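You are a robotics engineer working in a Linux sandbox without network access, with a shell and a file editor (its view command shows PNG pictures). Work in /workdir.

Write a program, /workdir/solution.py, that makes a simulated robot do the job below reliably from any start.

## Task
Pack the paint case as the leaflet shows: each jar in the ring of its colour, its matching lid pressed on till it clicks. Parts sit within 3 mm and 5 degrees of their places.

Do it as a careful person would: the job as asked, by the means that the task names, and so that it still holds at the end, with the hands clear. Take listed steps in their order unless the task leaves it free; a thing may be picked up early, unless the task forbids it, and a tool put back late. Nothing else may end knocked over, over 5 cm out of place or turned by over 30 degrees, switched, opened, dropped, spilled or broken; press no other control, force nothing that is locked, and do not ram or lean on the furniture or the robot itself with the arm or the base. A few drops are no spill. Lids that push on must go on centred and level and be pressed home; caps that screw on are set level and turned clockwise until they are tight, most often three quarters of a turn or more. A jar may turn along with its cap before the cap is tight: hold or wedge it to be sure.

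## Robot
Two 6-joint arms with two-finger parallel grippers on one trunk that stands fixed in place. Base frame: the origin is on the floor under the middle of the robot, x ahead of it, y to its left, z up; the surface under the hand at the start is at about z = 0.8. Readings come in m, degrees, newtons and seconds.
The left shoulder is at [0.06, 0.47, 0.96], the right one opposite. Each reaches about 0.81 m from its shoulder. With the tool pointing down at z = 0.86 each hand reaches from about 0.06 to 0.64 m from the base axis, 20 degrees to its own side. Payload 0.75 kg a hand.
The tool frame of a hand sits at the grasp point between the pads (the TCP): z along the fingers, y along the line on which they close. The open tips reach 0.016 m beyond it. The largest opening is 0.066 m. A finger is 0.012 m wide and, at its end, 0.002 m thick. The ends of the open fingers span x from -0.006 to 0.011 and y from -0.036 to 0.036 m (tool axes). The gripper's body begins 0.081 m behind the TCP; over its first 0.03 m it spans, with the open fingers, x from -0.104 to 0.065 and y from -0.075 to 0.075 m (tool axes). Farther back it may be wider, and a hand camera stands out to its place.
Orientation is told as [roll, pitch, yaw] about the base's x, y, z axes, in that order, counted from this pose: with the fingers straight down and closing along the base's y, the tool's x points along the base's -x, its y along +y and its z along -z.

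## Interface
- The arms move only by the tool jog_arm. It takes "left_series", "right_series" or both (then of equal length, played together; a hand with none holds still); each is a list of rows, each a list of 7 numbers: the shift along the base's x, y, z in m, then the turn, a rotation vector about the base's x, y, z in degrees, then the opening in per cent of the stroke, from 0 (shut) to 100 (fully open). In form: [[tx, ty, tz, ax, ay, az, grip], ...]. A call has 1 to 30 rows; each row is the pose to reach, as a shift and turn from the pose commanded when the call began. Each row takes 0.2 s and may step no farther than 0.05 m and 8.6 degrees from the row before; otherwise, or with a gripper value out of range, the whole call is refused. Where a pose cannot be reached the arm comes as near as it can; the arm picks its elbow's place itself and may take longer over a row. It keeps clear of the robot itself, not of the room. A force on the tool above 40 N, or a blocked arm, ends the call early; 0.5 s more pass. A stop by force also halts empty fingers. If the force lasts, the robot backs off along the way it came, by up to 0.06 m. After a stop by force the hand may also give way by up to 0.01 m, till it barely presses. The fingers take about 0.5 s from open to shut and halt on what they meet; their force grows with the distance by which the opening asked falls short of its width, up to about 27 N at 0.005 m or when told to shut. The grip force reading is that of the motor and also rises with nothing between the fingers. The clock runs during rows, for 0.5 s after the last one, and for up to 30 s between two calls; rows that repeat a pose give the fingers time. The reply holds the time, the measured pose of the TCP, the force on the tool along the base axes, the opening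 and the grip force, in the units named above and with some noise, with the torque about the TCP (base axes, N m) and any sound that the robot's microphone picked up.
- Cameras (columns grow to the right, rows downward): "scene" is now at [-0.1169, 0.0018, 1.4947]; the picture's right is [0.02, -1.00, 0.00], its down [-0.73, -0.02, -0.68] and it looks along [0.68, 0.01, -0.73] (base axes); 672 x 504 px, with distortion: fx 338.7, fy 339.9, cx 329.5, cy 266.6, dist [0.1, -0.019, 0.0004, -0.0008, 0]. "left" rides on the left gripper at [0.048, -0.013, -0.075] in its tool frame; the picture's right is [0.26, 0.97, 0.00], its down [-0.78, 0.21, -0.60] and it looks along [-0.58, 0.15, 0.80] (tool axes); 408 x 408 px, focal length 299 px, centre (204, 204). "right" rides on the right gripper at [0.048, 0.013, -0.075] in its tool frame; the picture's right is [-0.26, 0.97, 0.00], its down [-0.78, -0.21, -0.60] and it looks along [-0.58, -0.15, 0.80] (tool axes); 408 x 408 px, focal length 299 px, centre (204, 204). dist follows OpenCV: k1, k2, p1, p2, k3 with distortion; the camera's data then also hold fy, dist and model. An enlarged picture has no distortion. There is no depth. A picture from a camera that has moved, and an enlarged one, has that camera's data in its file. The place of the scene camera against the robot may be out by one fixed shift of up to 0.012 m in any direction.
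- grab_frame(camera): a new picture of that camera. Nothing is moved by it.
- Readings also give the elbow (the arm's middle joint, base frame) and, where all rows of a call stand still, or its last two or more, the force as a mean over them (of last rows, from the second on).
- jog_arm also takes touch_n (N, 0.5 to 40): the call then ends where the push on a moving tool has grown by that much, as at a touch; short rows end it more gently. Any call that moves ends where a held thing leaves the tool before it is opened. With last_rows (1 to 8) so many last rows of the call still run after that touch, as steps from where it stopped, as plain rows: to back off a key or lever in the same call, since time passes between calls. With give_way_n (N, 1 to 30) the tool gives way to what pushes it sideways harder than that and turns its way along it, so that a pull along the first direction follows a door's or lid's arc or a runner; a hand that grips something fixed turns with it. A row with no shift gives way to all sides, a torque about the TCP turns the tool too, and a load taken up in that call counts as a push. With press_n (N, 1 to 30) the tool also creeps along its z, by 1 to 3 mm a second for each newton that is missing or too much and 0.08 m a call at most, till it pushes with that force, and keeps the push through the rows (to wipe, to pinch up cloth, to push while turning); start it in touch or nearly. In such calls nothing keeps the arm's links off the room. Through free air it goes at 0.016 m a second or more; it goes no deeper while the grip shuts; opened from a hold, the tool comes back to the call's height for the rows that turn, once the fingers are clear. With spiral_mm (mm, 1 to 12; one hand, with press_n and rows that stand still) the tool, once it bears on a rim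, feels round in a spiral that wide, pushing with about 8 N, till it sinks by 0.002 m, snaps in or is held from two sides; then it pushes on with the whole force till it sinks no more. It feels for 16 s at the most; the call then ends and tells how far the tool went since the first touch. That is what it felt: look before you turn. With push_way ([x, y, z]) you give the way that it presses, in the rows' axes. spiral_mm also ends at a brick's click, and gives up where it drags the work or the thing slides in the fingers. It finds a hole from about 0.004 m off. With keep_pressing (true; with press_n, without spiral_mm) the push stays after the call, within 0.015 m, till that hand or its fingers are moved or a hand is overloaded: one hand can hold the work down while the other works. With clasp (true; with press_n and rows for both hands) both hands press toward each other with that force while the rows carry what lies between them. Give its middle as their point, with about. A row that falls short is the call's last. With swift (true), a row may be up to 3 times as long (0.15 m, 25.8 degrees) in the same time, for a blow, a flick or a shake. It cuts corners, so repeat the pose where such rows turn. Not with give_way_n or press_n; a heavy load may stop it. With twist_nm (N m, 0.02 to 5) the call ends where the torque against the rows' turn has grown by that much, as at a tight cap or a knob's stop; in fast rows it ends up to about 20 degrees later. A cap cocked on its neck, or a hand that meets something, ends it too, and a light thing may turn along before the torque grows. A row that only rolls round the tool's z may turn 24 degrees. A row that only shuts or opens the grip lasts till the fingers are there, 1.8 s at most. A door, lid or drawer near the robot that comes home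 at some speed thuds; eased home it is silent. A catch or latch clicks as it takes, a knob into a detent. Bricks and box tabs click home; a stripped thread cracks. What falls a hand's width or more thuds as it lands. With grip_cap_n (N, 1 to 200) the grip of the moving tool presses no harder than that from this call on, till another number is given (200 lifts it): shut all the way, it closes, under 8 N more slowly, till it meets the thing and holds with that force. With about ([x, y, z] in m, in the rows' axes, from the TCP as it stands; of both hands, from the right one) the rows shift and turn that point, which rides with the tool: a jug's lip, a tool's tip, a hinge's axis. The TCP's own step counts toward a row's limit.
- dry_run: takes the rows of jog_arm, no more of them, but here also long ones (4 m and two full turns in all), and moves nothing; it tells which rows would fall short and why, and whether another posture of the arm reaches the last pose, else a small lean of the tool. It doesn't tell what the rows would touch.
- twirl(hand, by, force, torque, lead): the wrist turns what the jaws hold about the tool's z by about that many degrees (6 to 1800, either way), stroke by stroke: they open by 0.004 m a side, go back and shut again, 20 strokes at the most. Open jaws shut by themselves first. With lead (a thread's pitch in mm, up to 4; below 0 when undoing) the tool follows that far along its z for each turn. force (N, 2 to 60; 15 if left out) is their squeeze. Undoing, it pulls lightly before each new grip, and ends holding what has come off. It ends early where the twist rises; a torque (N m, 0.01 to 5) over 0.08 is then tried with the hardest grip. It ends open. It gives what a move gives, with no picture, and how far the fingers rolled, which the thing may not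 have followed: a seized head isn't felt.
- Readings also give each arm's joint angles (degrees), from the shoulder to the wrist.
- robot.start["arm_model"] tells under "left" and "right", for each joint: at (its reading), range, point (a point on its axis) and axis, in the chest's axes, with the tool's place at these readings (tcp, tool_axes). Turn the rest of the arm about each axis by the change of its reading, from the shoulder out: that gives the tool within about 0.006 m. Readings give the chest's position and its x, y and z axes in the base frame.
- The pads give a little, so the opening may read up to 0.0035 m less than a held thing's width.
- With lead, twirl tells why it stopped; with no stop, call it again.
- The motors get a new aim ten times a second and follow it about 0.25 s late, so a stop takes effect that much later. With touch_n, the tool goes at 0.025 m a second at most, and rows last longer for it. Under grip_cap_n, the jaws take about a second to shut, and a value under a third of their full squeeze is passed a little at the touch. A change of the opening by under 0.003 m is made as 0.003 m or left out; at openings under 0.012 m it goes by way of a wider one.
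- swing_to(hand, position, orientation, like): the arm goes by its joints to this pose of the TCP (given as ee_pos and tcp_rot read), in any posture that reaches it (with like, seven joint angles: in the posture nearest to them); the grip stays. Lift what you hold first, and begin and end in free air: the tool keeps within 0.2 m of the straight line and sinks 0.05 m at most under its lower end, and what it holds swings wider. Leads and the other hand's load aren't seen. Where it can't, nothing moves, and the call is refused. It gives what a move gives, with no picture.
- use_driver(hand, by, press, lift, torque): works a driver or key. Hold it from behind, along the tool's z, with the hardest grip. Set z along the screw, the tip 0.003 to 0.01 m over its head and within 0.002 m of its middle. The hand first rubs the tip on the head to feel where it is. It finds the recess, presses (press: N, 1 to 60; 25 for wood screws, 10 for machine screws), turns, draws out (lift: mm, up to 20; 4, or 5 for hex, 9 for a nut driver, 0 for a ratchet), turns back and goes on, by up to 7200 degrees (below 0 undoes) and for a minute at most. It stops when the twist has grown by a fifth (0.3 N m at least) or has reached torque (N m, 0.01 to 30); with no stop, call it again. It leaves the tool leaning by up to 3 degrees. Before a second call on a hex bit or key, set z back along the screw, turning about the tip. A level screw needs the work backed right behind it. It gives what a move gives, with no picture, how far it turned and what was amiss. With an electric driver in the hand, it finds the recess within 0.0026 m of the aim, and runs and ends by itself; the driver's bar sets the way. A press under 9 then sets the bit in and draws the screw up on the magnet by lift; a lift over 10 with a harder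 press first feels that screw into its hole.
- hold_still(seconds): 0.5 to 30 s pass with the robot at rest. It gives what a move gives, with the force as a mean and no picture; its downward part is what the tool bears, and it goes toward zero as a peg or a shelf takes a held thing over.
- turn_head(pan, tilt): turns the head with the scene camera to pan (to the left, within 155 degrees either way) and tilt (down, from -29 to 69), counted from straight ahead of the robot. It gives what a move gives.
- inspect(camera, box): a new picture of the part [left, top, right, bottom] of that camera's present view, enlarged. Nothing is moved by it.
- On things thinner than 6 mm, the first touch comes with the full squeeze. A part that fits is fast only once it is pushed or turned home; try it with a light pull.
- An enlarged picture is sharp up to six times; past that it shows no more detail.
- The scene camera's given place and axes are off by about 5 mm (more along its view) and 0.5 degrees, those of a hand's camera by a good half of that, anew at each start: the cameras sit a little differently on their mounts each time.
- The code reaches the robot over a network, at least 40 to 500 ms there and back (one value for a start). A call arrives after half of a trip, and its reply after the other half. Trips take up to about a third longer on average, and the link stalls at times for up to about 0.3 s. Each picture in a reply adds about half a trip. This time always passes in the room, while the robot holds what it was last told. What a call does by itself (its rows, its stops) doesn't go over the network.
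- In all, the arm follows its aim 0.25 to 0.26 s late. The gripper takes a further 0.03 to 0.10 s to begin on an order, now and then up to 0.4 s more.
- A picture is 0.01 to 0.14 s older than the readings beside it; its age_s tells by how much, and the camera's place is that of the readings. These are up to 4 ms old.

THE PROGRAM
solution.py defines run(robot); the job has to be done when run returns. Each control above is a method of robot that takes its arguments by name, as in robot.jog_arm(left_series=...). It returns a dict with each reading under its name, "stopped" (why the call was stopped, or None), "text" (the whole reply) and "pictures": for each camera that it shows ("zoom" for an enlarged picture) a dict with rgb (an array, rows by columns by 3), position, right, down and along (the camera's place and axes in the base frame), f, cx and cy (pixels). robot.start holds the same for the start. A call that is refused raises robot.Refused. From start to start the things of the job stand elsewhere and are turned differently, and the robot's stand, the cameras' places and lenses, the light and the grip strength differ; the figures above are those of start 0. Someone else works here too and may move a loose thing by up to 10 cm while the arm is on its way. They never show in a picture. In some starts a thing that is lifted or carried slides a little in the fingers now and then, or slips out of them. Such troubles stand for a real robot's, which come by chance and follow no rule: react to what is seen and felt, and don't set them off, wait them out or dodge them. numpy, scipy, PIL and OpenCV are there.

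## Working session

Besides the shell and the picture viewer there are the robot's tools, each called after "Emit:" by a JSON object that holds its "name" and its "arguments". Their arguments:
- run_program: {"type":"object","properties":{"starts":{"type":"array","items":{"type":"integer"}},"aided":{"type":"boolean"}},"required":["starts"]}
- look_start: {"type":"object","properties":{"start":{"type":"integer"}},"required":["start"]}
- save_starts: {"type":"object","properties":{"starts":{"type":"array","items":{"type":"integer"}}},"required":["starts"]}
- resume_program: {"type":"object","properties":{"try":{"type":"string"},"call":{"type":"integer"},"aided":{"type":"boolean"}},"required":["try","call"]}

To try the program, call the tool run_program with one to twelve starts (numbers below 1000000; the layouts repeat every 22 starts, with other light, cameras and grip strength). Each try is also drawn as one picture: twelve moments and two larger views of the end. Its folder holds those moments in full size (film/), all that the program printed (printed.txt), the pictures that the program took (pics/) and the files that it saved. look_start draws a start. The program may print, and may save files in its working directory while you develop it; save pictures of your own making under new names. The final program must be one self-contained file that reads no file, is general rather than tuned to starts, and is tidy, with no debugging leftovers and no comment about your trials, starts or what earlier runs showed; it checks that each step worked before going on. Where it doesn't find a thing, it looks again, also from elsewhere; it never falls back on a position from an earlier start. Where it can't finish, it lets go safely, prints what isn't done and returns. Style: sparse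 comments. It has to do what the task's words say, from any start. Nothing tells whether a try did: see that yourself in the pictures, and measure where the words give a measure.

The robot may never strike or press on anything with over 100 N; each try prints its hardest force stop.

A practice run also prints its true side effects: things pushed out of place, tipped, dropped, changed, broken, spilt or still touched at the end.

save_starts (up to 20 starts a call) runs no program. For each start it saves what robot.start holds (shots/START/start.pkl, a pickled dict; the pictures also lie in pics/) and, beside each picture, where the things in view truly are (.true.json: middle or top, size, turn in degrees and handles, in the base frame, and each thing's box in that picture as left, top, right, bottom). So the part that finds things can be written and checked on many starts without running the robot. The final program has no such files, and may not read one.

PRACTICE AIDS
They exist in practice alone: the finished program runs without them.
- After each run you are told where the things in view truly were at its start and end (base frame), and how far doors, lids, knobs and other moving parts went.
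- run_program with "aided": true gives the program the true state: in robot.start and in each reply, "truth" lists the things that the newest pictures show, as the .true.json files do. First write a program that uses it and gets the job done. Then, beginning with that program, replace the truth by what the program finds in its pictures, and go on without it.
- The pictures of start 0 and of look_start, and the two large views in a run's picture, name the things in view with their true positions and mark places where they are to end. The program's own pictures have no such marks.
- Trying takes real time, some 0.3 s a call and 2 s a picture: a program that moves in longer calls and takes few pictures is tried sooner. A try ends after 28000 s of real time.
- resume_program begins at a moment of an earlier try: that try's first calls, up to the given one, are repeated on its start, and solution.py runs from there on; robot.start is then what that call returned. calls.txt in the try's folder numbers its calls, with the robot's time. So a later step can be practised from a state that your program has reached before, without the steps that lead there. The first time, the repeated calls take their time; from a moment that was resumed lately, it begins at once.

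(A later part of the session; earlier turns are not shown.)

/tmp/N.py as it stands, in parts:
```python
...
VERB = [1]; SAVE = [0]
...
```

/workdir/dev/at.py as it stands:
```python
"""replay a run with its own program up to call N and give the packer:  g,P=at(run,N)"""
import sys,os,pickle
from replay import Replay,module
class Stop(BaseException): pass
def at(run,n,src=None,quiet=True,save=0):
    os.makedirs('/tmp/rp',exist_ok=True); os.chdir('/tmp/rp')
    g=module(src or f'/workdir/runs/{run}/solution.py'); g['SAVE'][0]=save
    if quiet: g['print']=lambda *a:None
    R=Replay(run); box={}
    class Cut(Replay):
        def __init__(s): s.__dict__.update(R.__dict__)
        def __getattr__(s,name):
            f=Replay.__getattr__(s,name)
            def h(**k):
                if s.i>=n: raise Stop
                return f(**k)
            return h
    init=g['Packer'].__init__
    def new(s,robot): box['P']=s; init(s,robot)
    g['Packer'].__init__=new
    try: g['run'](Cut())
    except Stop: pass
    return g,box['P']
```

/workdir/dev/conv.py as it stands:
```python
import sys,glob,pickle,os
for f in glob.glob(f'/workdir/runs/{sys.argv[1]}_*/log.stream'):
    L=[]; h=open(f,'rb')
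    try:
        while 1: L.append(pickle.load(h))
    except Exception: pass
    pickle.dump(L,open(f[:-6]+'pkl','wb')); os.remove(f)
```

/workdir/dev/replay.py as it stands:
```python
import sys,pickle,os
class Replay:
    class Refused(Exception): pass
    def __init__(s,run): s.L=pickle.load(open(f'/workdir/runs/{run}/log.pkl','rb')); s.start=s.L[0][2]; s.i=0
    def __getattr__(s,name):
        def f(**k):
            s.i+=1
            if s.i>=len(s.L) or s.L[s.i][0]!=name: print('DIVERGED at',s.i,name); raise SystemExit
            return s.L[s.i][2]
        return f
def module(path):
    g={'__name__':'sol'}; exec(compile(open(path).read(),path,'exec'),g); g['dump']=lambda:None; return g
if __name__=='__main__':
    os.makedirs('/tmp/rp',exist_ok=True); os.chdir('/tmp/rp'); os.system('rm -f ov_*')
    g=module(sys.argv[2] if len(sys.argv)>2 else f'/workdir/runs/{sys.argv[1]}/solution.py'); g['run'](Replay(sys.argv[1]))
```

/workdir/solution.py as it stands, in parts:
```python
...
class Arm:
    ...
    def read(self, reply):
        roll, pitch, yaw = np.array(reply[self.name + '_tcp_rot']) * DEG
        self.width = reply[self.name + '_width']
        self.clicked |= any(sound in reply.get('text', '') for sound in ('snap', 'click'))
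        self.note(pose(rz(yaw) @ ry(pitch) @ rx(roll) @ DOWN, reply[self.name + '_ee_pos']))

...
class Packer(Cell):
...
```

Emit:
{"name": "run_program", "arguments": {"starts": [2042,2040,2036,571], "aided": true}}

```text
start 2042: the program ran to its end; ended at 1147 s after 769 calls; force stops 0; side effects: none; picture: runs/050_start2042/film.png
truly, at the start (base frame, m): beech paint case middle [0.378, -0.009, 0.817], turned -81.0 degrees; white pigment jar middle [0.37, 0.384, 0.831], turned -90.0 degrees; yellow pigment jar middle [0.44, 0.312, 0.831], turned -90.0 degrees; red pigment jar middle [0.44, 0.456, 0.831], turned -90.0 degrees; green pigment jar middle [0.455, 0.238, 0.831], turned 154.0 degrees; blue pigment jar middle [0.37, 0.456, 0.831], turned -90.0 degrees; black pigment jar middle [0.457, 0.375, 0.831], turned -173.0 degrees; pale divider middle [0.416, -0.297, 0.828], turned -94.0 degrees; dark divider middle [0.466, -0.3, 0.828], turned -94.0 degrees; teal stone muller middle [0.388, -0.425, 0.844], turned -80.0 degrees; brown binder bottle middle [0.363, -0.226, 0.851], turned -18.0 degrees; white mixing cup middle [0.293, -0.376, 0.836], turned -167.0 degrees; pink brush soap middle [0.27, -0.299, 0.834], turned 169.0 degrees; white jar lid middle [0.308, 0.463, 0.814], turned -125.0 degrees; yellow jar lid middle [0.256, 0.312, 0.811], turned 157.0 degrees; red jar lid middle [0.378, 0.2, 0.814], turned -97.0 degrees
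truly, at the end (base frame, m): beech paint case middle [0.378, -0.008, 0.817], turned -81.0 degrees; white pigment jar middle [0.39, 0.116, 0.832], turned -119.0 degrees; yellow pigment jar middle [0.4, 0.058, 0.832], turned -111.0 degrees; red pigment jar middle [0.408, 0.001, 0.832], turned -172.0 degrees; green pigment jar middle [0.327, 0.105, 0.832], turned 134.0 degrees; blue pigment jar middle [0.336, 0.048, 0.832], turned -141.0 degrees; black pigment jar middle [0.346, -0.009, 0.832], turned 137.0 degrees; pale divider middle [0.392, -0.1, 0.829], turned -81.0 degrees; dark divider middle [0.392, -0.101, 0.829], turned -171.0 degrees; teal stone muller middle [0.421, -0.065, 0.845], turned -31.0 degrees; brown binder bottle middle [0.433, -0.126, 0.852], turned 41.0 degrees; white mixing cup middle [0.353, -0.075, 0.837], turned -118.0 degrees; pink brush soap middle [0.362, -0.137, 0.838], turned -81.0 degrees; white jar lid middle [0.39, 0.116, 0.852], turned -168.0 degrees; yellow jar lid middle [0.4, 0.058, 0.852], turned -88.0 degrees; red jar lid middle [0.408, 0.001, 0.852], turned -46.0 degrees
the black lid is not where it was
Not done: bottle
END calls 769 t=1391 clock=1147 298976

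start 2040: the program ran to its end; ended at 1000 s after 653 calls; force stops 0; side effects: none; picture: runs/050_start2040/film.png
truly, at the start (base frame, m): beech paint case middle [0.342, -0.077, 0.817], turned -91.0 degrees; white pigment jar middle [0.387, 0.311, 0.831], turned 149.0 degrees; yellow pigment jar middle [0.46, 0.231, 0.831], turned -79.0 degrees; red pigment jar middle [0.504, 0.384, 0.827], turned -49.0 degrees; green pigment jar middle [0.43, 0.149, 0.831], turned -94.0 degrees; blue pigment jar middle [0.39, 0.388, 0.831], turned 52.0 degrees; black pigment jar middle [0.44, 0.293, 0.831], turned -94.0 degrees; pale divider middle [0.4, -0.375, 0.828], turned -90.0 degrees; dark divider middle [0.45, -0.375, 0.828], turned -90.0 degrees; teal stone muller middle [0.462, -0.493, 0.844], turned 55.0 degrees; brown binder bottle middle [0.383, -0.52, 0.851], turned -82.0 degrees; white mixing cup middle [0.249, -0.337, 0.832], turned -70.0 degrees; pink brush soap middle [0.268, -0.456, 0.837], turned -24.0 degrees; white jar lid middle [0.268, 0.373, 0.813], turned -10.0 degrees; yellow jar lid middle [0.277, 0.245, 0.814], turned -105.0 degrees; red jar lid middle [0.36, 0.154, 0.814], turned -94.0 degrees
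truly, at the end (base frame, m): beech paint case middle [0.342, -0.076, 0.817], turned -91.0 degrees; white pigment jar middle [0.376, 0.043, 0.832], turned 127.0 degrees; yellow pigment jar middle [0.375, -0.015, 0.832], turned -109.0 degrees; red pigment jar middle [0.375, -0.072, 0.832], turned -44.0 degrees; green pigment jar middle [0.313, 0.044, 0.832], turned -116.0 degrees; blue pigment jar middle [0.311, -0.014, 0.832], turned 21.0 degrees; black pigment jar middle [0.31, -0.071, 0.832], turned -125.0 degrees; pale divider middle [0.34, -0.17, 0.829], turned -91.0 degrees; dark divider middle [0.34, -0.17, 0.829], turned 179.0 degrees; teal stone muller middle [0.376, -0.138, 0.845], turned 104.0 degrees; brown binder bottle middle [0.374, -0.201, 0.852], turned -33.0 degrees; white mixing cup middle [0.306, -0.138, 0.837], turned -20.0 degrees; pink brush soap middle [0.305, -0.2, 0.838], turned 89.0 degrees; white jar lid middle [0.376, 0.043, 0.852], turned -157.0 degrees; yellow jar lid middle [0.375, -0.015, 0.852], turned -55.0 degrees; red jar lid middle [0.375, -0.072, 0.852], turned -15.0 degrees
The case is packed.
END calls 653 t=1262 clock=1000 272520

start 2036: the program ran to its end; ended at 1097 s after 633 calls; force stops 0; side effects: none; picture: runs/050_start2036/film.png
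truly, at the start (base frame, m): beech paint case middle [0.396, -0.039, 0.817], turned -78.0 degrees; white pigment jar middle [0.375, 0.339, 0.831], turned -91.0 degrees; yellow pigment jar middle [0.444, 0.266, 0.831], turned -91.0 degrees; red pigment jar middle [0.455, 0.441, 0.831], turned 172.0 degrees; green pigment jar middle [0.46, 0.178, 0.831], turned 133.0 degrees; blue pigment jar middle [0.362, 0.431, 0.831], turned 67.0 degrees; black pigment jar middle [0.445, 0.338, 0.831], turned -91.0 degrees; pale divider middle [0.414, -0.326, 0.828], turned -88.0 degrees; dark divider middle [0.464, -0.324, 0.828], turned -88.0 degrees; teal stone muller middle [0.393, -0.48, 0.844], turned -33.0 degrees; brown binder bottle middle [0.333, -0.278, 0.851], turned -88.0 degrees; white mixing cup middle [0.316, -0.481, 0.836], turned 114.0 degrees; pink brush soap middle [0.312, -0.388, 0.837], turned 177.0 degrees; white jar lid middle [0.307, 0.413, 0.814], turned -91.0 degrees; yellow jar lid middle [0.265, 0.286, 0.812], turned -13.0 degrees; red jar lid middle [0.353, 0.213, 0.814], turned 16.0 degrees
truly, at the end (base frame, m): beech paint case middle [0.396, -0.039, 0.817], turned -78.0 degrees; white pigment jar middle [0.401, 0.086, 0.832], turned -119.0 degrees; yellow pigment jar middle [0.414, 0.029, 0.832], turned -118.0 degrees; red pigment jar middle [0.426, -0.029, 0.832], turned 175.0 degrees; green pigment jar middle [0.339, 0.072, 0.832], turned 114.0 degrees; blue pigment jar middle [0.351, 0.015, 0.832], turned 9.0 degrees; black pigment jar middle [0.364, -0.041, 0.832], turned -89.0 degrees; pale divider middle [0.416, -0.13, 0.829], turned -78.0 degrees; dark divider middle [0.416, -0.13, 0.829], turned -168.0 degrees; teal stone muller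 middle [0.443, -0.092, 0.845], turned -30.0 degrees; brown binder bottle middle [0.457, -0.153, 0.852], turned -76.0 degrees; white mixing cup middle [0.374, -0.107, 0.837], turned -163.0 degrees; pink brush soap middle [0.387, -0.167, 0.838], turned -78.0 degrees; white jar lid middle [0.401, 0.086, 0.852], turned -139.0 degrees; yellow jar lid middle [0.414, 0.029, 0.852], turned 118.0 degrees; red jar lid middle [0.426, -0.029, 0.852], turned 99.0 degrees
The case is packed.
END calls 633 t=1324 clock=1097 278428

start 571: the program ran to its end; ended at 1144 s after 704 calls; force stops 0; side effects: none; picture: runs/050_start571/film.png
truly, at the start (base frame, m): beech paint case middle [0.396, 0.06, 0.817], turned -89.0 degrees; white pigment jar middle [0.366, 0.313, 0.831], turned -95.0 degrees; yellow pigment jar middle [0.439, 0.36, 0.831], turned -25.0 degrees; red pigment jar middle [0.455, 0.495, 0.831], turned -44.0 degrees; green pigment jar middle [0.42, 0.288, 0.831], turned -86.0 degrees; blue pigment jar middle [0.393, 0.53, 0.831], turned 77.0 degrees; black pigment jar middle [0.444, 0.416, 0.831], turned -176.0 degrees; pale divider middle [0.392, -0.241, 0.828], turned -88.0 degrees; dark divider middle [0.442, -0.24, 0.828], turned -88.0 degrees; teal stone muller middle [0.39, -0.367, 0.844], turned 86.0 degrees; brown binder bottle middle [0.328, -0.213, 0.851], turned -31.0 degrees; white mixing cup middle [0.315, -0.364, 0.836], turned -88.0 degrees; pink brush soap middle [0.248, -0.348, 0.834], turned -87.0 degrees; white jar lid middle [0.327, 0.554, 0.812], turned 100.0 degrees; yellow jar lid middle [0.299, 0.366, 0.814], turned -102.0 degrees; red jar lid middle [0.356, 0.257, 0.814], turned -89.0 degrees
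truly, at the end (base frame, m): beech paint case middle [0.396, 0.06, 0.817], turned -89.0 degrees; white pigment jar middle [0.425, 0.18, 0.832], turned -125.0 degrees; yellow pigment jar middle [0.427, 0.123, 0.832], turned -23.0 degrees; red pigment jar middle [0.428, 0.064, 0.832], turned -113.0 degrees; green pigment jar middle [0.362, 0.179, 0.832], turned -115.0 degrees; blue pigment jar middle [0.363, 0.121, 0.832], turned 19.0 degrees; black pigment jar middle [0.364, 0.064, 0.832], turned 145.0 degrees; pale divider middle [0.398, -0.034, 0.829], turned -89.0 degrees; dark divider middle [0.397, -0.034, 0.829], turned -179.0 degrees; teal stone muller middle [0.431, -0.002, 0.845], turned 136.0 degrees; brown binder bottle middle [0.434, -0.064, 0.852], turned -19.0 degrees; white mixing cup middle [0.363, -0.003, 0.837], turned -57.0 degrees; pink brush soap middle [0.364, -0.064, 0.838], turned 1.0 degrees; white jar lid middle [0.425, 0.18, 0.852], turned -27.0 degrees; yellow jar lid middle [0.427, 0.123, 0.852], turned -142.0 degrees; red jar lid middle [0.428, 0.064, 0.852], turned -27.0 degrees
the green lid is not where it was
The case is packed.
END calls 704 t=1385 clock=1144 276600
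```

```bash
cd /workdir && cp /tmp/final_049.py solution.py && python3 dev/conv.py 050 >/dev/null 2>&1; grep -n "bottle" runs/050_start2042/log.txt | cut -c1-200; grep -h "review bottle" runs/050_start{2040,2036,571}/log.txt | cut -c1-160
```

```text
35:[123] fetch bottle right cost 0.0 lean 0 pinch [ 0.  0. 76.] tilt 2 stops 1 t=347 clock=211
36:  [126] lag bottle 28 -3.3
37:  [130] grasp bottle [-1.04  0.28  1.32  0.07  0.04  0.33] lean 0 z 0.8068
38:  [133] deliver bottle cost 0.0 stop 0 w 20.9 
39:  [140] ready bottle [-0.36  0.66 44.34  0.17  0.21  0.  ] lean 1
40:  [141] peck bottle 40 ok [ 0.01 -0.4  35.71 -0.07 -0.16  0.  ]
41:  [146] sunk bottle [0.39 0.53 0.84 0.1  0.14 0.  ] true@146 [ 0.18  1.02 -0.1 ] tilt 0
42:  [147] foot bottle [ 0.8   0.15  1.32  0.02 -0.06  0.  ] true@147 [ 0.18  1.02 -0.1 ] tilt 0
43:  [150] placed bottle [ 0.99  0.2   0.12  0.09 -0.18  0.  ] true@150 [ 0.02  0.03 -0.1 ] tilt 0
65:  [209] review bottle [ 0.95  0.23  0.09  0.02 -0.01  0.  ] true@209 [ 0.02  0.03 -0.1 ] tilt 0
185:  [604] review bottle [ 0.49 -6.23  0.49 -4.8   0.39  0.  ] true@604 [ 0.02  0.03 -0.1 ] tilt 0
194:[604] fetch bottle right cost 0.0 lean 0 pinch [ 0.  0. 76.] tilt 5 stops 1 t=1125 clock=881
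195:  [610] lag bottle 6 -3.3
196:  [611] grasp bottle [-0.6   0.65  0.92  0.12 -0.1  -0.17] lean 0 z 0.8111
197:  [614] deliver bottle cost 0.0 stop 0 w 20.8 
198:  [621] ready bottle [-0.26  0.25 45.99  0.14  0.1   0.  ] lean 1
199:  [622] peck bottle 40 ok [ 0.06 -0.39 37.5   0.14  0.1   0.  ]
200:  [627] sunk bottle [-0.71  0.63  0.3  -0.03 -0.01  0.  ] true@627 [-0.81  1.18 -0.1 ] tilt 0
201:  [628] foot bottle [-0.55  0.5   0.87  0.11  0.    0.  ] true@628 [-0.81  1.18 -0.1 ] tilt 0
202:  [631] placed bottle [-0.36  0.82  0.09  0.09 -0.15  0.  ] true@631 [-0.81  1.18 -0.1 ] tilt 0
204:  [639] review bottle [-0.55 -5.96  0.27 -5.22  0.27  0.  ] true@639 [-0.81  1.18 -0.1 ] tilt 0
213:[639] fetch bottle right cost 0.0 lean 0 pinch [ 0.  0. 76.] tilt 5 stops 1 t=1184 clock=941
214:  [646] grasp bottle [-0.99  0.21 -0.96 -0.19  0.28  0.14] lean 0 z 0.8108
215:  [649] deliver bottle cost 0.0 stop 0 w 20.9 
216:  [656] ready bottle [ 1.94 -1.01 40.89 -0.08 -0.18  0.  ] lean 1
217:  [657] peck bottle 40 STUCK [ 0.45  0.32 39.01  0.27  0.03  0.  ]
218:  [660] ready bottle [-1.81 -0.   43.9   0.11  0.07  0.  ] lean 1
219:  [661] peck bottle 40 ok [-1.17 -0.59 36.68  0.04  0.02  0.  ]
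220:  [666] sunk bottle [1.27 1.52 0.58 0.22 0.12 0.  ] true@666 [ 1.32  1.85 -0.1 ] tilt 0
221:  [667] foot bottle [ 1.6   1.08  1.01  0.09 -0.03  0.  ] true@667 [ 1.32  1.85 -0.1 ] tilt 0
222:  [671] sunk bottle [-0.24 -1.47  1.01  0.25  0.08  0.  ] true@671 [-1.13 -0.8  -0.1 ] tilt 0
223:  [672] foot bottle [-0.14 -1.67  1.18  0.16  0.03  0.  ] true@672 [-1.13 -0.8  -0.1 ] tilt 0
224:  [676] sunk bottle [-0.33  0.93  1.19  0.25  0.08  0.  ] true@676 [-0.66  2.16 -0.1 ] tilt 0
225:  [677] foot bottle [-0.29  0.95  1.17  0.26  0.03  0.  ] true@677 [-0.66  2.16 -0.1 ] tilt 0
226:  [680] placed bottle [-0.25  1.61  0.11  0.14 -0.17  0.  ] true@680 [-0.66  2.16 -0.1 ] tilt 0
228:  [688] review bottle [-0.55 -4.7   0.23 -4.77  0.37  0.  ] true@688 [-0.66  2.16 -0.1 ] tilt 0
237:[688] fetch bottle right cost 0.0 lean 0 pinch [ 0.  0. 76.] tilt 5 stops 1 t=1264 clock=1017
238:  [695] lag bottle 0 -3.2
239:  [695] grasp bottle [-1.77 -0.64 -3.25 -0.64  0.6   0.07] lean 1 z 0.8111
240:  [698] deliver bottle cost 0.0 stop 0 w 20.9 
241:  [705] ready bottle [-1.43  1.24 45.92  0.3   0.09  0.  ] lean 0
242:  [706] peck bottle 40 ok [-0.82  0.03 37.5   0.22  0.04  0.  ]
243:  [711] sunk bottle [-0.13 -0.87  0.88 -0.04  0.1   0.  ] true@711 [ 0.02  0.03 -0.1 ] tilt 0
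244:  [712] foot bottle [ 0.12 -0.93  1.15  0.03 -0.03  0.  ] true@712 [ 0.02  0.03 -0.1 ] tilt 0
245:  [715] placed bottle [ 0.11 -0.61  0.12  0.14 -0.13  0.  ] true@715 [-0.14 -0.96 -0.1 ] tilt 0
247:  [723] review bottle [-0.43 -7.23  0.26 -5.23  0.57  0.  ] true@723 [-0.14 -0.96 -0.1 ] tilt 0
256:[723] fetch bottle right cost 0.0 lean 0 pinch [ 0.  0. 76.] tilt 5 stops 1 t=1322 clock=1077
257:  [730] grasp bottle [ 0.18  0.74 -0.94 -0.1  -0.03 -0.11] lean 0 z 0.8113
258:  [733] deliver bottle cost 0.0 stop 0 w 20.9 
259:  [740] ready bottle [-0.43 -1.19 42.22 -0.21  0.26  0.  ] lean 1
260:  [741] peck bottle 40 ok [-0.06  0.14 37.12  0.15  0.24  0.  ]
261:  [746] sunk bottle [-1.84  0.1   0.69  0.06  0.19  0.  ] true@746 [-1.96  0.35 -0.1 ] tilt 0
262:  [747] foot bottle [-1.54 -0.23  1.11 -0.03  0.05  0.  ] true@747 [-1.96  0.35 -0.1 ] tilt 0
263:  [751] sunk bottle [ 1.46  0.2   1.3   0.27 -0.04  0.  ] true@751 [ 1.16  0.86 -0.1 ] tilt 0
264:  [752] foot bottle [ 1.6   0.08  1.45  0.23 -0.13  0.  ] true@752 [ 1.16  0.86 -0.1 ] tilt 0
265:  [757] sunk bottle [ 0.74  0.48  1.44  0.05 -0.22  0.  ] true@757 [ 0.18  1.02 -0.1 ] tilt 0
266:  [758] foot bottle [ 0.77  0.44  1.44  0.02 -0.25  0.  ] true@758 [ 0.18  1.02 -0.1 ] tilt 0
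267:  [761] placed bottle [ 1.08  0.72  0.13  0.08 -0.16  0.  ] true@761 [ 1.16  0.86 -0.1 ] tilt 0
269:  [769] review bottle [ 0.71 -5.37  0.08 -4.9   0.46  0.  ] true@769 [ 1.16  0.86 -0.1 ] tilt 0
278:Not done: bottle
  [216] review bottle [-0.36 -0.59  0.02 -0.13 -0.06  0.  ] true@216 [ 0.43 -0.82 -0.1 ] tilt 0
  [653] review bottle [-0.31 -0.71  0.11 -0.22 -0.14  0.  ] true@653 [ 0.43 -0.82 -0.1 ] tilt 0
  [211] review bottle [-0.3   0.64  0.15  0.08  0.04  0.  ] true@211 [ 0.2   0.97 -0.1 ] tilt 0
  [633] review bottle [-0.06  1.08  0.11  0.28 -0.1   0.  ] true@633 [ 0.2   0.97 -0.1 ] tilt 0
  [272] review bottle [ 0.47  0.1   0.03  0.15 -0.16  0.  ] true@272 [ 0.66  0.83 -0.1 ] tilt 0
  [704] review bottle [ 0.16 -5.13 -0.1  -3.84  0.17  0.  ] true@704 [ 0.66  0.83 -0.1 ] tilt 0
```

```bash
cd /workdir/dev && cat > t62.py <<'EOF'
import sys,os; from replay import Replay,module
import at as A
run,a,b=sys.argv[1],int(sys.argv[2]),int(sys.argv[3])
os.makedirs('/tmp/rp',exist_ok=True); os.system('rm -f /tmp/rp/ov_*')
src=open(f'/workdir/runs/{run}/solution.py').read()+f'''
_rev=Packer.review
def review(self):
    if self.robot.n>={a}:
        who=lambda h: None if h is None else h.name
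        VERB[0]=2; SAVE[0]=1; globals()['print']=builtins.print
    _rev(self)
Packer.review=review
'''
open('/tmp/R.py','w').write(src)
try: A.at(run,b,src='/tmp/R.py',quiet=True)
except SystemExit: pass
EOF
timeout 560 python3 t62.py 050_start2042 590 605 2>&1 | cut -c1-170 | tail -60; ls /tmp/rp
```

```text
   [598] scene case share 0.92 paint 0.97 d [-0.05  0.03  0.01] [-0.   -0.    0.03] mah 0.1  
   [598] scene muller share 0.87 paint 0.93 d [-0.04 -0.13 -0.01] [-0.1   0.01 -0.  ] mah 0.3  
   [598] scene bottle share 0.81 paint 0.90 d [-0.03  0.09  0.05] [0.17 0.1  0.  ] mah 0.4  
   [598] scene soap share 0.91 paint 0.98 d [-0.07 -0.29  0.22] [-0.47  0.22 -0.08] mah 1.1  
   [598] scene cup share 0.92 paint 0.76 d [-0.05 -0.21 -0.02] [0.08 0.01 0.  ] mah 0.4  
   [598] scene yellow lid share 0.77 paint 0.97 d [ 0.2  -0.12  0.2 ] [ 1.22 -0.43 -0.  ] mah 2.0  
   [598] scene red lid share 0.65 paint 0.99 d [0.21 0.04 0.04] [-0.1  -0.08 -0.  ] mah 0.4  
   [598] scene green lid share 0.71 paint 0.97 d [ 0.17 -0.14  0.16] [0.7  0.56 0.  ] mah 1.3  
   [598] scene blue lid share 0.76 paint 1.00 d [-0.03 -0.2   0.22] [ 0.61 -0.47  0.  ] mah 1.3  
   [598] scene white lid share 0.73 paint 0.99 d [ 0.07 -0.22  0.1 ] [ 0.77 -0.38  0.  ] mah 1.3  
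   [598] scene black lid share 0.69 paint 1.00 d [0.31 0.37 0.33] [ 0.61 -0.27  0.  ] mah 1.4  
   [600] left case share 0.87 paint 0.95 d [-0.14  0.28  0.88] [0.12 0.   0.  ] mah 0.8  
   [600] left muller share 0.83 paint 0.89 d [-0.39  0.11  0.54] [-0.1   0.15 -0.05] mah 1.3  
   [600] left bottle share 0.83 paint 0.83 d [-4.6   1.37 -1.34] [ 3.02  3.43 -0.01] mah 1.5  
   [600] left cup share 0.76 paint 0.68 d [ 0.06  0.08 -0.45] [-0.19 -0.24 -0.04] mah 1.7  
   [600] left yellow lid share 0.81 paint 0.98 d [-0.32  0.07 -0.07] [ 0.38 -0.36  0.01] mah 1.8  
   [600] left red lid share 0.73 paint 0.99 d [ 0.18  0.33 -1.08] [ 0.24 -0.37 -0.01] mah 3.0  
   [600] left green lid share 0.69 paint 0.98 d [-0.13 -0.19  0.36] [0.05 0.23 0.01] mah 0.7  
   [600] left blue lid share 0.71 paint 0.99 d [-0.12  0.04  0.06] [-0.08  0.03 -0.01] mah 0.6  
   [600] left white lid share 0.77 paint 0.97 d [-0.18 -0.17  0.47] [ 0.66 -0.13  0.01] mah 1.4  
   [600] left black lid share 0.67 paint 1.00 d [-0.04  0.13 -0.45] [ 0.29 -0.24 -0.03] mah 1.6  
   [603] right case share 0.83 paint 0.95 d [ 0.06 -0.48  0.15] [-0.02  0.02 -0.04] mah 0.6  
   [603] right muller share 0.86 paint 0.93 d [ 0.09 -0.02 -0.21] [ 0.05 -0.07  0.01] mah 0.6  
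   [603] right bottle share 0.86 paint 0.90 d [-0.71  2.23  1.05] [-0.53  0.28 -0.01] mah 1.7  
   [603] right soap share 1.00 paint 1.00 d [-0.28 -0.27  0.04] [-0.28  0.1   0.12] mah 1.1  
   [603] right cup share 0.85 paint 0.58 d [-0.02  0.32  0.28] [-0.04  0.1  -0.01] mah 1.1  
   [603] right yellow lid share 0.61 paint 0.87 d [ 0.56  0.52 -0.5 ] [ 0.02  0.07 -0.07] mah 1.8  
   [603] right red lid share 0.75 paint 0.99 d [ 0.09  0.05 -0.28] [0.13 0.09 0.01] mah 0.9  
   [603] right black lid share 0.69 paint 1.00 d [ 0.4   0.27 -0.62] [0.24 0.16 0.02] mah 1.9  
  [604] review muller [ 0.72 -1.55  0.41  0.25 -0.34  0.  ] true@604 [ 0.05 -1.29 -0.55] tilt 0
  [604] review bottle [ 0.49 -6.23  0.49 -4.8   0.39  0.  ] true@604 [ 0.02  0.03 -0.1 ] tilt 0
  [604] review soap [ 1.35 -0.23 -0.03  1.08 -0.75 -0.57] true@604 [-0.08 -0.83  0.  ] tilt 0
  [604] review cup [-0.24 -0.11  0.78 -0.05 -0.04  0.  ] true@604 [-0.72 -0.02  0.5 ] tilt 0
  [604] review yellow lid [-0.46 -0.4   0.96  2.59 -1.04  0.  ] true@604 [-0.69 -0.36 -0.3 ] tilt 0
  [604] review red lid [ 0.31  0.41  0.35 -0.15  0.35  0.  ] true@604 [-0.26 -0.14 -0.3 ] tilt 0
  [604] review green lid [-0.42 -0.04  0.57  3.87 -1.6   0.  ] 
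  [604] review blue lid [-0.12  0.03  0.51  2.97  0.34  0.  ] 
  [604] review white lid [-0.14 -0.89  1.81  2.98 -1.99  0.  ] true@604 [-0.92  0.05 -0.3 ] tilt 0
  [604] review black lid [ 0.32  0.81  0.22 -0.92  0.1   0.  ] 
[604] fetch bottle right cost 0.0 lean 0 pinch [ 0.  0. 76.] tilt 5 stops 1 t=89 clock=881
END calls 605 t=89 clock=886 456488
data.bin
log.stream
log.txt
ov_0598.jpg
ov_0600.jpg
ov_0603.jpg
```

```bash
cd /workdir && sed -n 1,400p src/d_vision.py
```

```text
# ---------------------------------------------------------------- pictures

def camera_pose(shot):
    U, _, V = np.linalg.svd(np.array([shot['right'], shot['down'], shot['along']], float).T)
    return pose(U @ V, shot['position'])


def sample(image, uv):
    uv = (uv - .5).astype(np.float32)
    flat = uv.reshape(-1, 1, 2) if uv.ndim == 2 else uv
    out = cv2.remap(image, flat, None, cv2.INTER_LINEAR, borderMode=cv2.BORDER_REPLICATE)
    return out[:, 0] if uv.ndim == 2 else out


def slopes(image):
    """How the light changes to the right and downward."""
    light = np.sqrt(image + .03)
    return [cv2.Sobel(light, cv2.CV_32F, *way, scale=1 / 8) for way in ((1, 0), (0, 1))]


def edginess(rgb):
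    """At half size, how much an image shows an edge across each of eight directions."""
    dx, dy = slopes(rgb)
    xx, xy, yy = ((a * b).sum(2) for a, b in ((dx, dx), (dx, dy), (dy, dy)))
    angles = np.arange(8, dtype=np.float32) * np.pi / 8
    across = (c * c * xx + 2 * c * s * xy + s * s * yy for c, s in zip(np.cos(angles), np.sin(angles)))
    return np.array([cv2.dilate(g / (g + .018 ** 2) * (xx + yy < 1.2 * g), None)[::2, ::2] for g in across])


def developed(rgb, gain):
    """Balanced colours from 0 to about 1. Where warm colours are burnt out, the red that was lost is made good."""
    rgb = (rgb / 255).astype(np.float32)
    red, green, blue = np.moveaxis(rgb, -1, 0)
    red += .35 * np.maximum(green - blue, 0) * ramp(red, .94, .99) * ramp(green, .75, .95)
    return rgb * (gain + (gain.max() - gain) * ramp(rgb.min(2, keepdims=True), .85, .98)).astype(np.float32)


def stitch(shots, gain):
    """Joins pictures of one camera at one scale and one exposure; gives the whole, its focal length and centre."""
    f = float(np.median([s['f'] for s in shots]))
    boxes = np.array([(np.r_[0, 0, s['rgb'].shape[1::-1]] - 2 * [s['cx'], s['cy']]) * f / s['f'] for s in shots])
    corner = boxes[:, :2].min(0)
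    size = tuple(round(v) for v in boxes[:, 2:].max(0) - corner)
    whole, filled, tile = np.zeros(size[::-1] + (3,), np.float32), np.zeros(size[::-1], bool), None
    middles = (boxes[:, :2] + boxes[:, 2:]) / 2 - corner
    for i in np.argsort(np.linalg.norm(middles - np.array(size) / 2, axis=1)):
        s, k = shots[i], f / shots[i]['f']
        M = np.c_[np.eye(2) * k, (.5 - np.array([s['cx'], s['cy']])) * k - corner - .5]
        tile = cv2.warpAffine(developed(s['rgb'], gain), M, size, dst=tile)
        area = cv2.warpAffine(np.ones(s['rgb'].shape[:2], np.float32), M, size) > .999
        shared = area & filled
        if shared.sum() > 200:
            tile *= whole[shared].mean() / tile[shared].mean()
        np.copyto(whole, tile, where=(area & ~filled)[..., None])
        filled |= area
    return whole, f, -corner


class Picture:
    """An undistorted picture, made of one shot or more; arm is the arm that carries its camera, if any."""

    def __init__(self, shots, gain, arm=None):
        self.shots, self.arm = shots, arm
        rgb, self.f, self.centre = stitch(shots, gain)
        self.rgb = cv2.GaussianBlur(rgb, (0, 0), .8, dst=rgb)
        self.size = np.array(self.rgb.shape[1::-1])
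        self.coarse = cv2.cvtColor(self.rgb[::2, ::2].copy(), cv2.COLOR_RGB2HSV)

    def project(self, X):
        return X[..., :2] / np.maximum(X[..., 2:], 1e-3) * self.f + self.centre

    def ray(self, uv):
        d = (np.asarray(uv) - self.centre) / self.f
        return unit(np.concatenate([d, np.ones(d.shape[:-1] + (1,))], -1))

    def holds(self, uv, margin=3):
        return ((uv > margin) & (uv < self.size - margin)).all(-1)

    def colour(self, uv):
        ij = np.clip(uv.astype(int), 0, self.size - 1)
        rgb = self.rgb[ij[..., 1], ij[..., 0]]
        return cv2.cvtColor(rgb.reshape(1, -1, 3), cv2.COLOR_RGB2HSV).reshape(rgb.shape) if rgb.size else rgb

    def gradient(self, uv):
        """The slopes of the light at these pixels, as a mean over their first axis."""
        left, top = corner = np.clip(uv.min((0, 1, 2)).astype(int) - 3, 0, self.size - 3)
        right, bottom = np.maximum(uv.max((0, 1, 2)).astype(int) + 4, corner + 3)
        return [sum(sample(g, at - corner) for at in uv) / len(uv) for g in slopes(self.rgb[top:bottom, left:right])]

    def ridges(self):
        """Edginess against that of the surroundings. It is worked out in bands, to spare memory."""
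        bands = [edginess(self.rgb[max(top - 2, 0):top + 66])[:, int(top > 0):][:, :32]
                 for top in range(0, self.size[1], 64)]
        return [cv2.GaussianBlur(m, (0, 0), 1.2) - cv2.GaussianBlur(m, (0, 0), 8) for m in map(np.vstack, zip(*bands))]

    def thumbnail(self):
        return np.log(self.rgb[::2, ::2] + .05), self.f, self.centre

    def unchanged(self, earlier, f, centre):
        """At half size, where the picture agrees with the thumbnail of an earlier one from the same place."""
        now, k = self.thumbnail()[0], self.f / f
        M = np.c_[np.eye(2) * k, (self.centre - k * centre) / 2]
        earlier = cv2.warpAffine(earlier, M, now.shape[1::-1], borderMode=cv2.BORDER_REPLICATE)
        now -= np.median(now - earlier)
        now -= cv2.blur(np.clip(now - earlier, -.1, .1), (81, 81))
        beyond = np.maximum(now - cv2.dilate(earlier, None), cv2.erode(earlier, None) - now).max(2)
        return cv2.dilate(cv2.GaussianBlur(beyond.clip(0, .1), (0, 0), 1.5), None, iterations=4) < .035

    def blend(self, uv):
        return cv2.cvtColor(sample(self.rgb, uv), cv2.COLOR_RGB2HSV)


class Sight:
    """A shape as one picture should show it. Poses are in the camera's frame."""

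    def __init__(self, pic, shape, up, screens=()):
        self.pic, self.shape, self.up, self.screens = pic, shape, up, screens

    def seen(self, T, P):
        X = carry(T, P)
        ok = (X[:, 2] > .02) & self.pic.holds(self.pic.project(X))
        ok[ok] = ~self.shape.hides(P[ok], inv(T)[:3, 3], .4 * MM)
        for shape, S, slack in self.screens:
            back = inv(S)
            ok[ok] = ~shape.hides(carry(back, X[ok]), back[:3, 3], slack)
        return ok

    def outline(self, T, most=500):
        """The edge samples in view, their pixels, and their outward normals in the picture."""
        E = self.shape.edges(inv(T)[:3, 3])
        E = E[self.seen(T, E[:, :3])]
        E[:, 9] = self.lit(T, E[:, 9], np.cross(E[:, 3:6], E[:, 6:9]))
        uv = self.pic.project(carry(T, E[:, :3]))
        along, inward = (self.pic.project(carry(T, E[:, :3] + E[:, k:k + 3] * 1e-4)) - uv for k in (3, 6))
        normal = unit(along[:, ::-1] * [1, -1])
        normal *= np.where((normal * inward).sum(1) > 0, -1, 1)[:, None]
        scale = np.linalg.norm(along, axis=1) * self.shape.pitch / 1e-4
        E[:, 11] *= np.minimum(scale / 2.5, 1)
        keep = slice(None) if len(E) <= most else np.linspace(0, len(E) - 1, most).astype(int)
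        return E[keep], uv[keep], normal[keep]

    def skin(self, T, most=600):
        S = self.shape.patches
        facing = (S[:, 3:6] * unit(inv(T)[:3, 3] - S[:, :3])).sum(1)
        keep = np.flatnonzero(facing > .15)[:most]
        S, facing = S[keep], facing[keep]
        ok = self.seen(T, S[:, :3])
        return self.pic.project(carry(T, S[ok, :3])), self.lit(T, S[ok, 6], S[ok, 3:6]), S[ok, 7] * facing[ok]

    def lit(self, T, paint, normal):
        """Some paints are paler where they face the light from above."""
        level = abs(normal @ T[:3, :3].T @ self.up) > .6
        return np.where(level, LIT[paint.astype(int)], paint).astype(int)

    def jacobian(self, T, P, normal):
        X = carry(T, P)
        row = np.c_[normal, -(normal * X[:, :2]).sum(1) / X[:, 2]] * self.pic.f / X[:, 2:] @ T[:3, :3]
        return np.c_[row, np.cross(P, row)]

    def candidates(self, T, E, uv, normal, reach):
        """The likeliest edges along each normal: their offsets in pixels and their merit."""
        pic = self.pic
        t = np.arange(-np.ceil(reach) - 1, np.ceil(reach) + 1.1, .5)
        across, along = normal[:, None], normal[:, None, ::-1] * [1, -1]
        pts = uv[:, None] + across * t[:, None]
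        dx, dy = pic.gradient(np.array([pts + along * k for k in (-1.2, 0, 1.2)]))
        slope = dx * across[..., :1] + dy * across[..., 1:]
        g = np.linalg.norm(slope, axis=2)
        askew = np.linalg.norm(dx * along[..., :1] + dy * along[..., 1:], axis=2)
        inside, outside = E[:, 9:10].astype(int), E[:, 10:11].astype(int)
        within, beyond = pic.blend(pts - across * 1.8), pic.blend(pts + across * 1.8)
        fits = np.maximum(likeness(within, inside), likeness(pic.blend(pts - across * 3.5), inside) * .8)
        merit = g ** 2 / (g ** 2 + .012 ** 2) * ramp(askew / (g + 1e-6), .9, .35) * (.3 + .7 * fits)
        merit *= np.where(outside == OUTSIDE, 1 - .3 * likeness(beyond, inside), .3 + .7 * likeness(beyond, outside))
        # Of two faces of one stuff, the one that looks upward is the brighter.
        step = (E[:, 12:15] @ T[:3, :3].T @ self.up)[:, None]
        merit *= np.where((LIT[inside] == LIT[outside]) & (abs(step) > .4) & (slope.sum(2) * step > 0), .15, 1)
        merit *= .5 + .5 * g / (cv2.dilate(g.astype(np.float32), np.ones((1, 13), np.uint8)) + 1e-6)
        a, b, c = g[:, :-2], g[:, 1:-1], g[:, 2:]
        merit = (merit * pic.holds(pts, 2))[:, 1:-1] * ((b > a) & (b >= c))
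        where = t[1:-1] + .25 * (a - c) / np.minimum(a - 2 * b + c, -1e-9)
        best = np.argsort(-merit, axis=1)[:, :2 + int(reach / 4)]
        merit = np.take_along_axis(merit, best, 1)
        return np.take_along_axis(where, best, 1) * (merit > 0), merit

    def doubt(self, T, cov):
        """How many pixels the shape may lie from where it is expected."""
        P = np.repeat(self.shape.cloud[::40], 2, 0)
        P = P[self.pic.holds(self.pic.project(carry(T, P)), -60) & (carry(T, P)[:, 2] > .02)]
        J = self.jacobian(T, P, np.tile(np.eye(2), (len(P) // 2, 1)))
        return np.sqrt(np.percentile(np.einsum('ni,ij,nj->n', J, cov, J), 80)) if len(P) else 0.0

    def hunt(self, T0, cov):
        """A rough twist of T0 that lays the shape on its colours."""
        rng, pic, S = np.random.default_rng(0), self.pic, self.shape.patches
        S = S[(S[:, 3:6] * unit(inv(T0)[:3, 3] - S[:, :3])).sum(1) > .2][:300]
        paints, index = np.unique(S[:, 6].astype(int), return_inverse=True)
        paint_maps = [m - np.sqrt(m.mean()) * .5 for m in (likeness(pic.coarse, paint) for paint in paints)]
        root, doubt = np.linalg.cholesky(cov).T, self.doubt(T0, cov)

        def cover(steps, maps):
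            uv = pic.project(carry(T0, S[:, :3] + steps[:, None, :3] + np.cross(steps[:, None, 3:], S[:, :3])))
            ij = np.clip(uv.astype(int), 0, pic.size - 1) // 2
            return (maps[index, ij[..., 1], ij[..., 0]] * pic.holds(uv)) @ S[:, 7] / S[:, 7].sum()

        steps = rng.standard_normal((3000, 6)) @ root * 1.3
        for scale in (.4, .25, .15, .08, .04, 0):
            blurred = np.array([cv2.GaussianBlur(m, (0, 0), .7 + doubt * scale / 3) for m in paint_maps])
            score = np.concatenate([cover(some, blurred) for some in np.split(steps, len(steps) // 200)])
            score -= .001 * ((steps @ np.linalg.inv(root)) ** 2).sum(1)
            best = steps[np.argsort(-score)[:20]]
            steps = np.repeat(best, 40, 0) + rng.standard_normal((800, 6)) @ root * scale
        return best[0]

    def fit(self, T0, cov, start=None, widest=22):
        """The twist of T0 that best lays the shape on the picture, its information, and the share confirmed."""
        prior = np.linalg.inv(cov)
        d = np.zeros(6) if start is None else start
        for stage in range(4):
            T = T0 @ twist(d)
            E, uv, normal = self.outline(T, 500 if stage else 260)
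            if len(E) < 15:
                return d, np.zeros((6, 6)), 0.0
            J, weight = self.jacobian(T, E[:, :3], normal), E[:, 11]
            doubt = np.sqrt(np.percentile(np.einsum('ni,ij,nj->n', J, cov, J), 80))
            reach = np.clip(2.7 * doubt + 1, 3, widest) if stage == 0 else (4, 2.5, 2)[stage - 1]
            where, merit = self.candidates(T, E, uv, normal, reach)
            trust = min(1, 24 / weight.sum())
            steps = np.zeros((1, 6))

            def votes(sigma):
                return merit * np.exp(-.5 * ((where - (steps @ J.T)[..., None]) / sigma) ** 2)

            def worth(sigma):
                return (np.log(votes(sigma).sum(2) + .08) @ weight * trust
                        - .5 * np.einsum('ki,ij,kj->k', d + steps, prior, d + steps))

            sigmas = (1.2, .8, .6) if stage == 1 else (.7, .5, .5)
            if stage == 0:
                rng = np.random.default_rng(0)
                steps = rng.standard_normal((int(60 + 25 * reach), 6)) @ np.linalg.cholesky(cov).T
                steps *= np.linspace(0, 1.4, len(steps))[:, None] ** .5
                wide = max(1.2, reach / 5)
                steps = steps[np.argsort(-worth(wide))[:14]]
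                sigmas = np.geomspace(wide, 1, 7)
            for sigma in sigmas:
                v = votes(sigma)
                v /= v.sum(2, keepdims=True) + .08
                w = weight * trust / sigma ** 2
                info = np.einsum('kn,ni,nj->kij', v.sum(2) * w, J, J, optimize=True)
                steps = np.linalg.solve(info + prior, (((v * where).sum(2) * w) @ J - d @ prior)[..., None])[..., 0]
            best = int(np.argmax(worth(sigmas[-1])))
            d = untwist(twist(d) @ twist(steps[best]))
        blur = np.hypot(.25, .12 * MM * self.pic.f / np.linalg.norm(T[:3, 3]))
        share = np.minimum(votes(.9)[0].sum(1) / .5, 1) @ weight / weight.sum()
        return d, info[0] * (.5 / blur) ** 2 * .6, float(share)

    def locate(self, T, cov, far=12, asides=()):
        """Like fit; the shape is also sought at shifts along its y and, if it may be far pixels off, by its colours."""
        doubt = self.doubt(T, cov)
        starts = [np.r_[0, y, 0, 0, 0, 0] for y in asides] + ([self.hunt(T, cov)] if doubt > far else [])
        fits = [self.fit(T, cov, start) for start in [None] + starts]
        if doubt > 3:
            fits = [self.fit(T, cov, d, widest=4) for d, _, _ in fits]
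        return max(fits, key=lambda f: f[2] * self.painted(T @ twist(f[0])) ** .5)

    def spilt(self, T):
        """The share of the outline beyond which the shape's colour goes on."""
        E, uv, normal = self.outline(T)
        outer = (E[:, 10] == OUTSIDE) & (E[:, 9] != PAINT['any'])
        return likeness(self.pic.colour(uv + 6 * normal), E[:, 9].astype(int)) @ outer / (outer.sum() + 1e-9)

    def reversed(self, T):
        """How much a vessel seems to lie end for end: a mouth has shade in it, and a bottom is evenly lit."""
        facing = unit(inv(T)[:3, 3] - self.shape.middle)[2]
        disc = np.mgrid[-1:1:15j, -1:1:15j].reshape(2, -1).T
        disc = disc[np.hypot(*disc.T) <= 1] * self.shape.hi[0] * .72
        uv = self.pic.project(carry(T, np.c_[disc, np.full(len(disc), self.shape.hi[2] * (facing > 0))]))
        dark, bright = np.percentile(self.pic.colour(uv)[:, 2], [8, 92])
        even = ramp(dark / (bright + 1e-6), .55, .8)
        return ramp(abs(facing), .1, .3) * (even if facing > 0 else 1 - even)

    def inside_out(self, T):
        """How much a lid seems to lie the other way up: its inner wall shows as a crescent darker than its floor."""
        eye = inv(T)[:3, 3]
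        closed, a = eye[2] > self.shape.middle[2], heading(-eye) + np.linspace(-.9, .9, 15)

        def arc(radius, depth):
            height = self.shape.hi[2] - depth * MM if closed else depth * MM
            return np.c_[np.cos(a), np.sin(a), 0 * a] * radius * MM + UP * height

        *wall, floor = (sample(self.pic.rgb, self.pic.project(carry(T, arc(*at)))).mean(1) + .02
                        for at in ((16.5, 3), (16.5, 5), (16.5, 7), (14, 10)))
        seen, facing = self.seen(T, arc(16.5, 0)) & self.seen(T, arc(8, 0)), abs(unit(eye)[2])
        hollow = ramp(np.median((np.min(wall, 0) / floor)[seen]), .85, .7) if seen.sum() > 7 else float(not closed)
        return ramp(facing, .3, .45) * (hollow if closed else (1 - hollow) * ramp(facing, .97, .9))

    def notched(self, T):
        """How much of a divider's notch shows as edges."""
        E, uv, normal = self.outline(T, 9999)
        notch = (abs(E[:, 0]) < 4 * MM) & (abs(E[:, 5]) > .9)
        if not notch.any():
            return 0.0
        return self.candidates(T, E[notch], uv[notch], normal[notch], 2)[1].max(1) @ E[notch, 11]

    def painted(self, T, shaded=False):
        """The share of the skin in view that has its colour; in the shade, it may be half as bright."""
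        uv, paint, weight = self.skin(T)
        hsv = self.pic.colour(uv)
        return max(float(likeness(hsv * [1, 1, gain], paint) @ weight / (weight.sum() + 1e-9))
                   for gain in (1, 2)[:1 + shaded])
```

```bash
cd /workdir && python3 -c "
import cv2,numpy as np
a=cv2.imread('/tmp/rp/ov_0600.jpg'); b=cv2.imread('/tmp/rp/ov_0603.jpg')
cv2.imwrite('/tmp/m.jpg',np.hstack([a,b]))"; cat src/e_belief.py
```

```text
# ---------------------------------------------------------------- what is believed

class Belief:
    """One Kalman filter over the errors of the cameras, the arms and the things, six numbers each."""
    SIZE = 6 * 32

    def __init__(self):
        self.P = np.zeros((self.SIZE, self.SIZE))
        self.parts = []

    def origin(self):
        return np.eye(4), np.zeros((6, self.SIZE))

    def relate(self, eye, body):
        """The pose of one frame in another, and how its twist depends on the errors."""
        H = adjoint(inv(body[0])) @ (body[1] - eye[1])
        return inv(eye[0]) @ body[0], H, H @ self.P @ H.T + 1e-12 * np.eye(6)

    def learn(self, H, S, d, info, floor):
        blur = np.linalg.inv(np.eye(6) + info @ floor)
        prior = np.linalg.inv(S)
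        after = np.linalg.inv(prior + blur @ info)
        K = self.P @ H.T @ prior
        change = K @ after @ blur @ (prior + info) @ d
        self.P -= K @ (S - after) @ K.T
        self.P = (self.P + self.P.T) / 2
        for part in self.parts:
            part.value = part.value @ twist(change[part.span])


class Part:
    """An uncertain pose within a belief. A frame is a pose with its Jacobian."""

    def __init__(self, belief, value, cov):
        self.belief, self.span = belief, slice(6 * len(belief.parts), 6 * len(belief.parts) + 6)
        belief.parts.append(self)
        self.value = None
        self.reset(value, cov)

    def fade(self, keep, cov):
        P = self.belief.P
        P[self.span] *= keep
        P[:, self.span] *= keep
        P[self.span, self.span] += cov

    def reset(self, value, cov):
        self.value = value
        self.fade(0, cov)

    def loosen(self, shift, turn):
        self.fade(1, spread(shift, turn))

    def after(self, frame):
        T, J = frame[0] @ self.value, frame[1].copy()
        J[:, self.span] += adjoint(T)
        return T, J


class Thing(Part):
    """A loose thing. Its pose is kept relative to its holder: a hand, the case, or nothing."""

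    def __init__(self, belief, name, shape, turns=0, grips=()):
        super().__init__(belief, None, np.zeros((6, 6)))
        self.name, self.shape, self.grips, self.turns = name, shape, grips, turns
        self.kind = name.split()[-1] if ' ' in name else 'tool' if grips else name
        self.reversible = shape.round and any(grasp.makeshift for grasp in grips)
        self.value, self.holder, self.known = np.eye(4), None, False
        self.checked, self.fast, self.home = False, False, None
        self.last, self.hints, self.refuted, self.shunned, self.bumps = None, [], [], [], []

    def frame(self):
        return self.after(self.holder.frame() if self.holder else self.belief.origin())

    @property
    def pose(self):
        return (self.holder.pose if self.holder else np.eye(4)) @ self.value

    @property
    def upright(self):
        return tilt(self.pose) < (15 if self.kind == 'divider' else 6) * DEG

    def put(self, T, cov, holder=None):
        self.holder, self.known = holder, True
        self.reset(inv(holder.pose) @ T if holder else T, cov)

    def forget(self, refuted=False):
        self.last, self.hints, self.holder, self.known = self.pose[:2, 3], [], None, False
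        if refuted:
            self.refuted.append(self.last)
```

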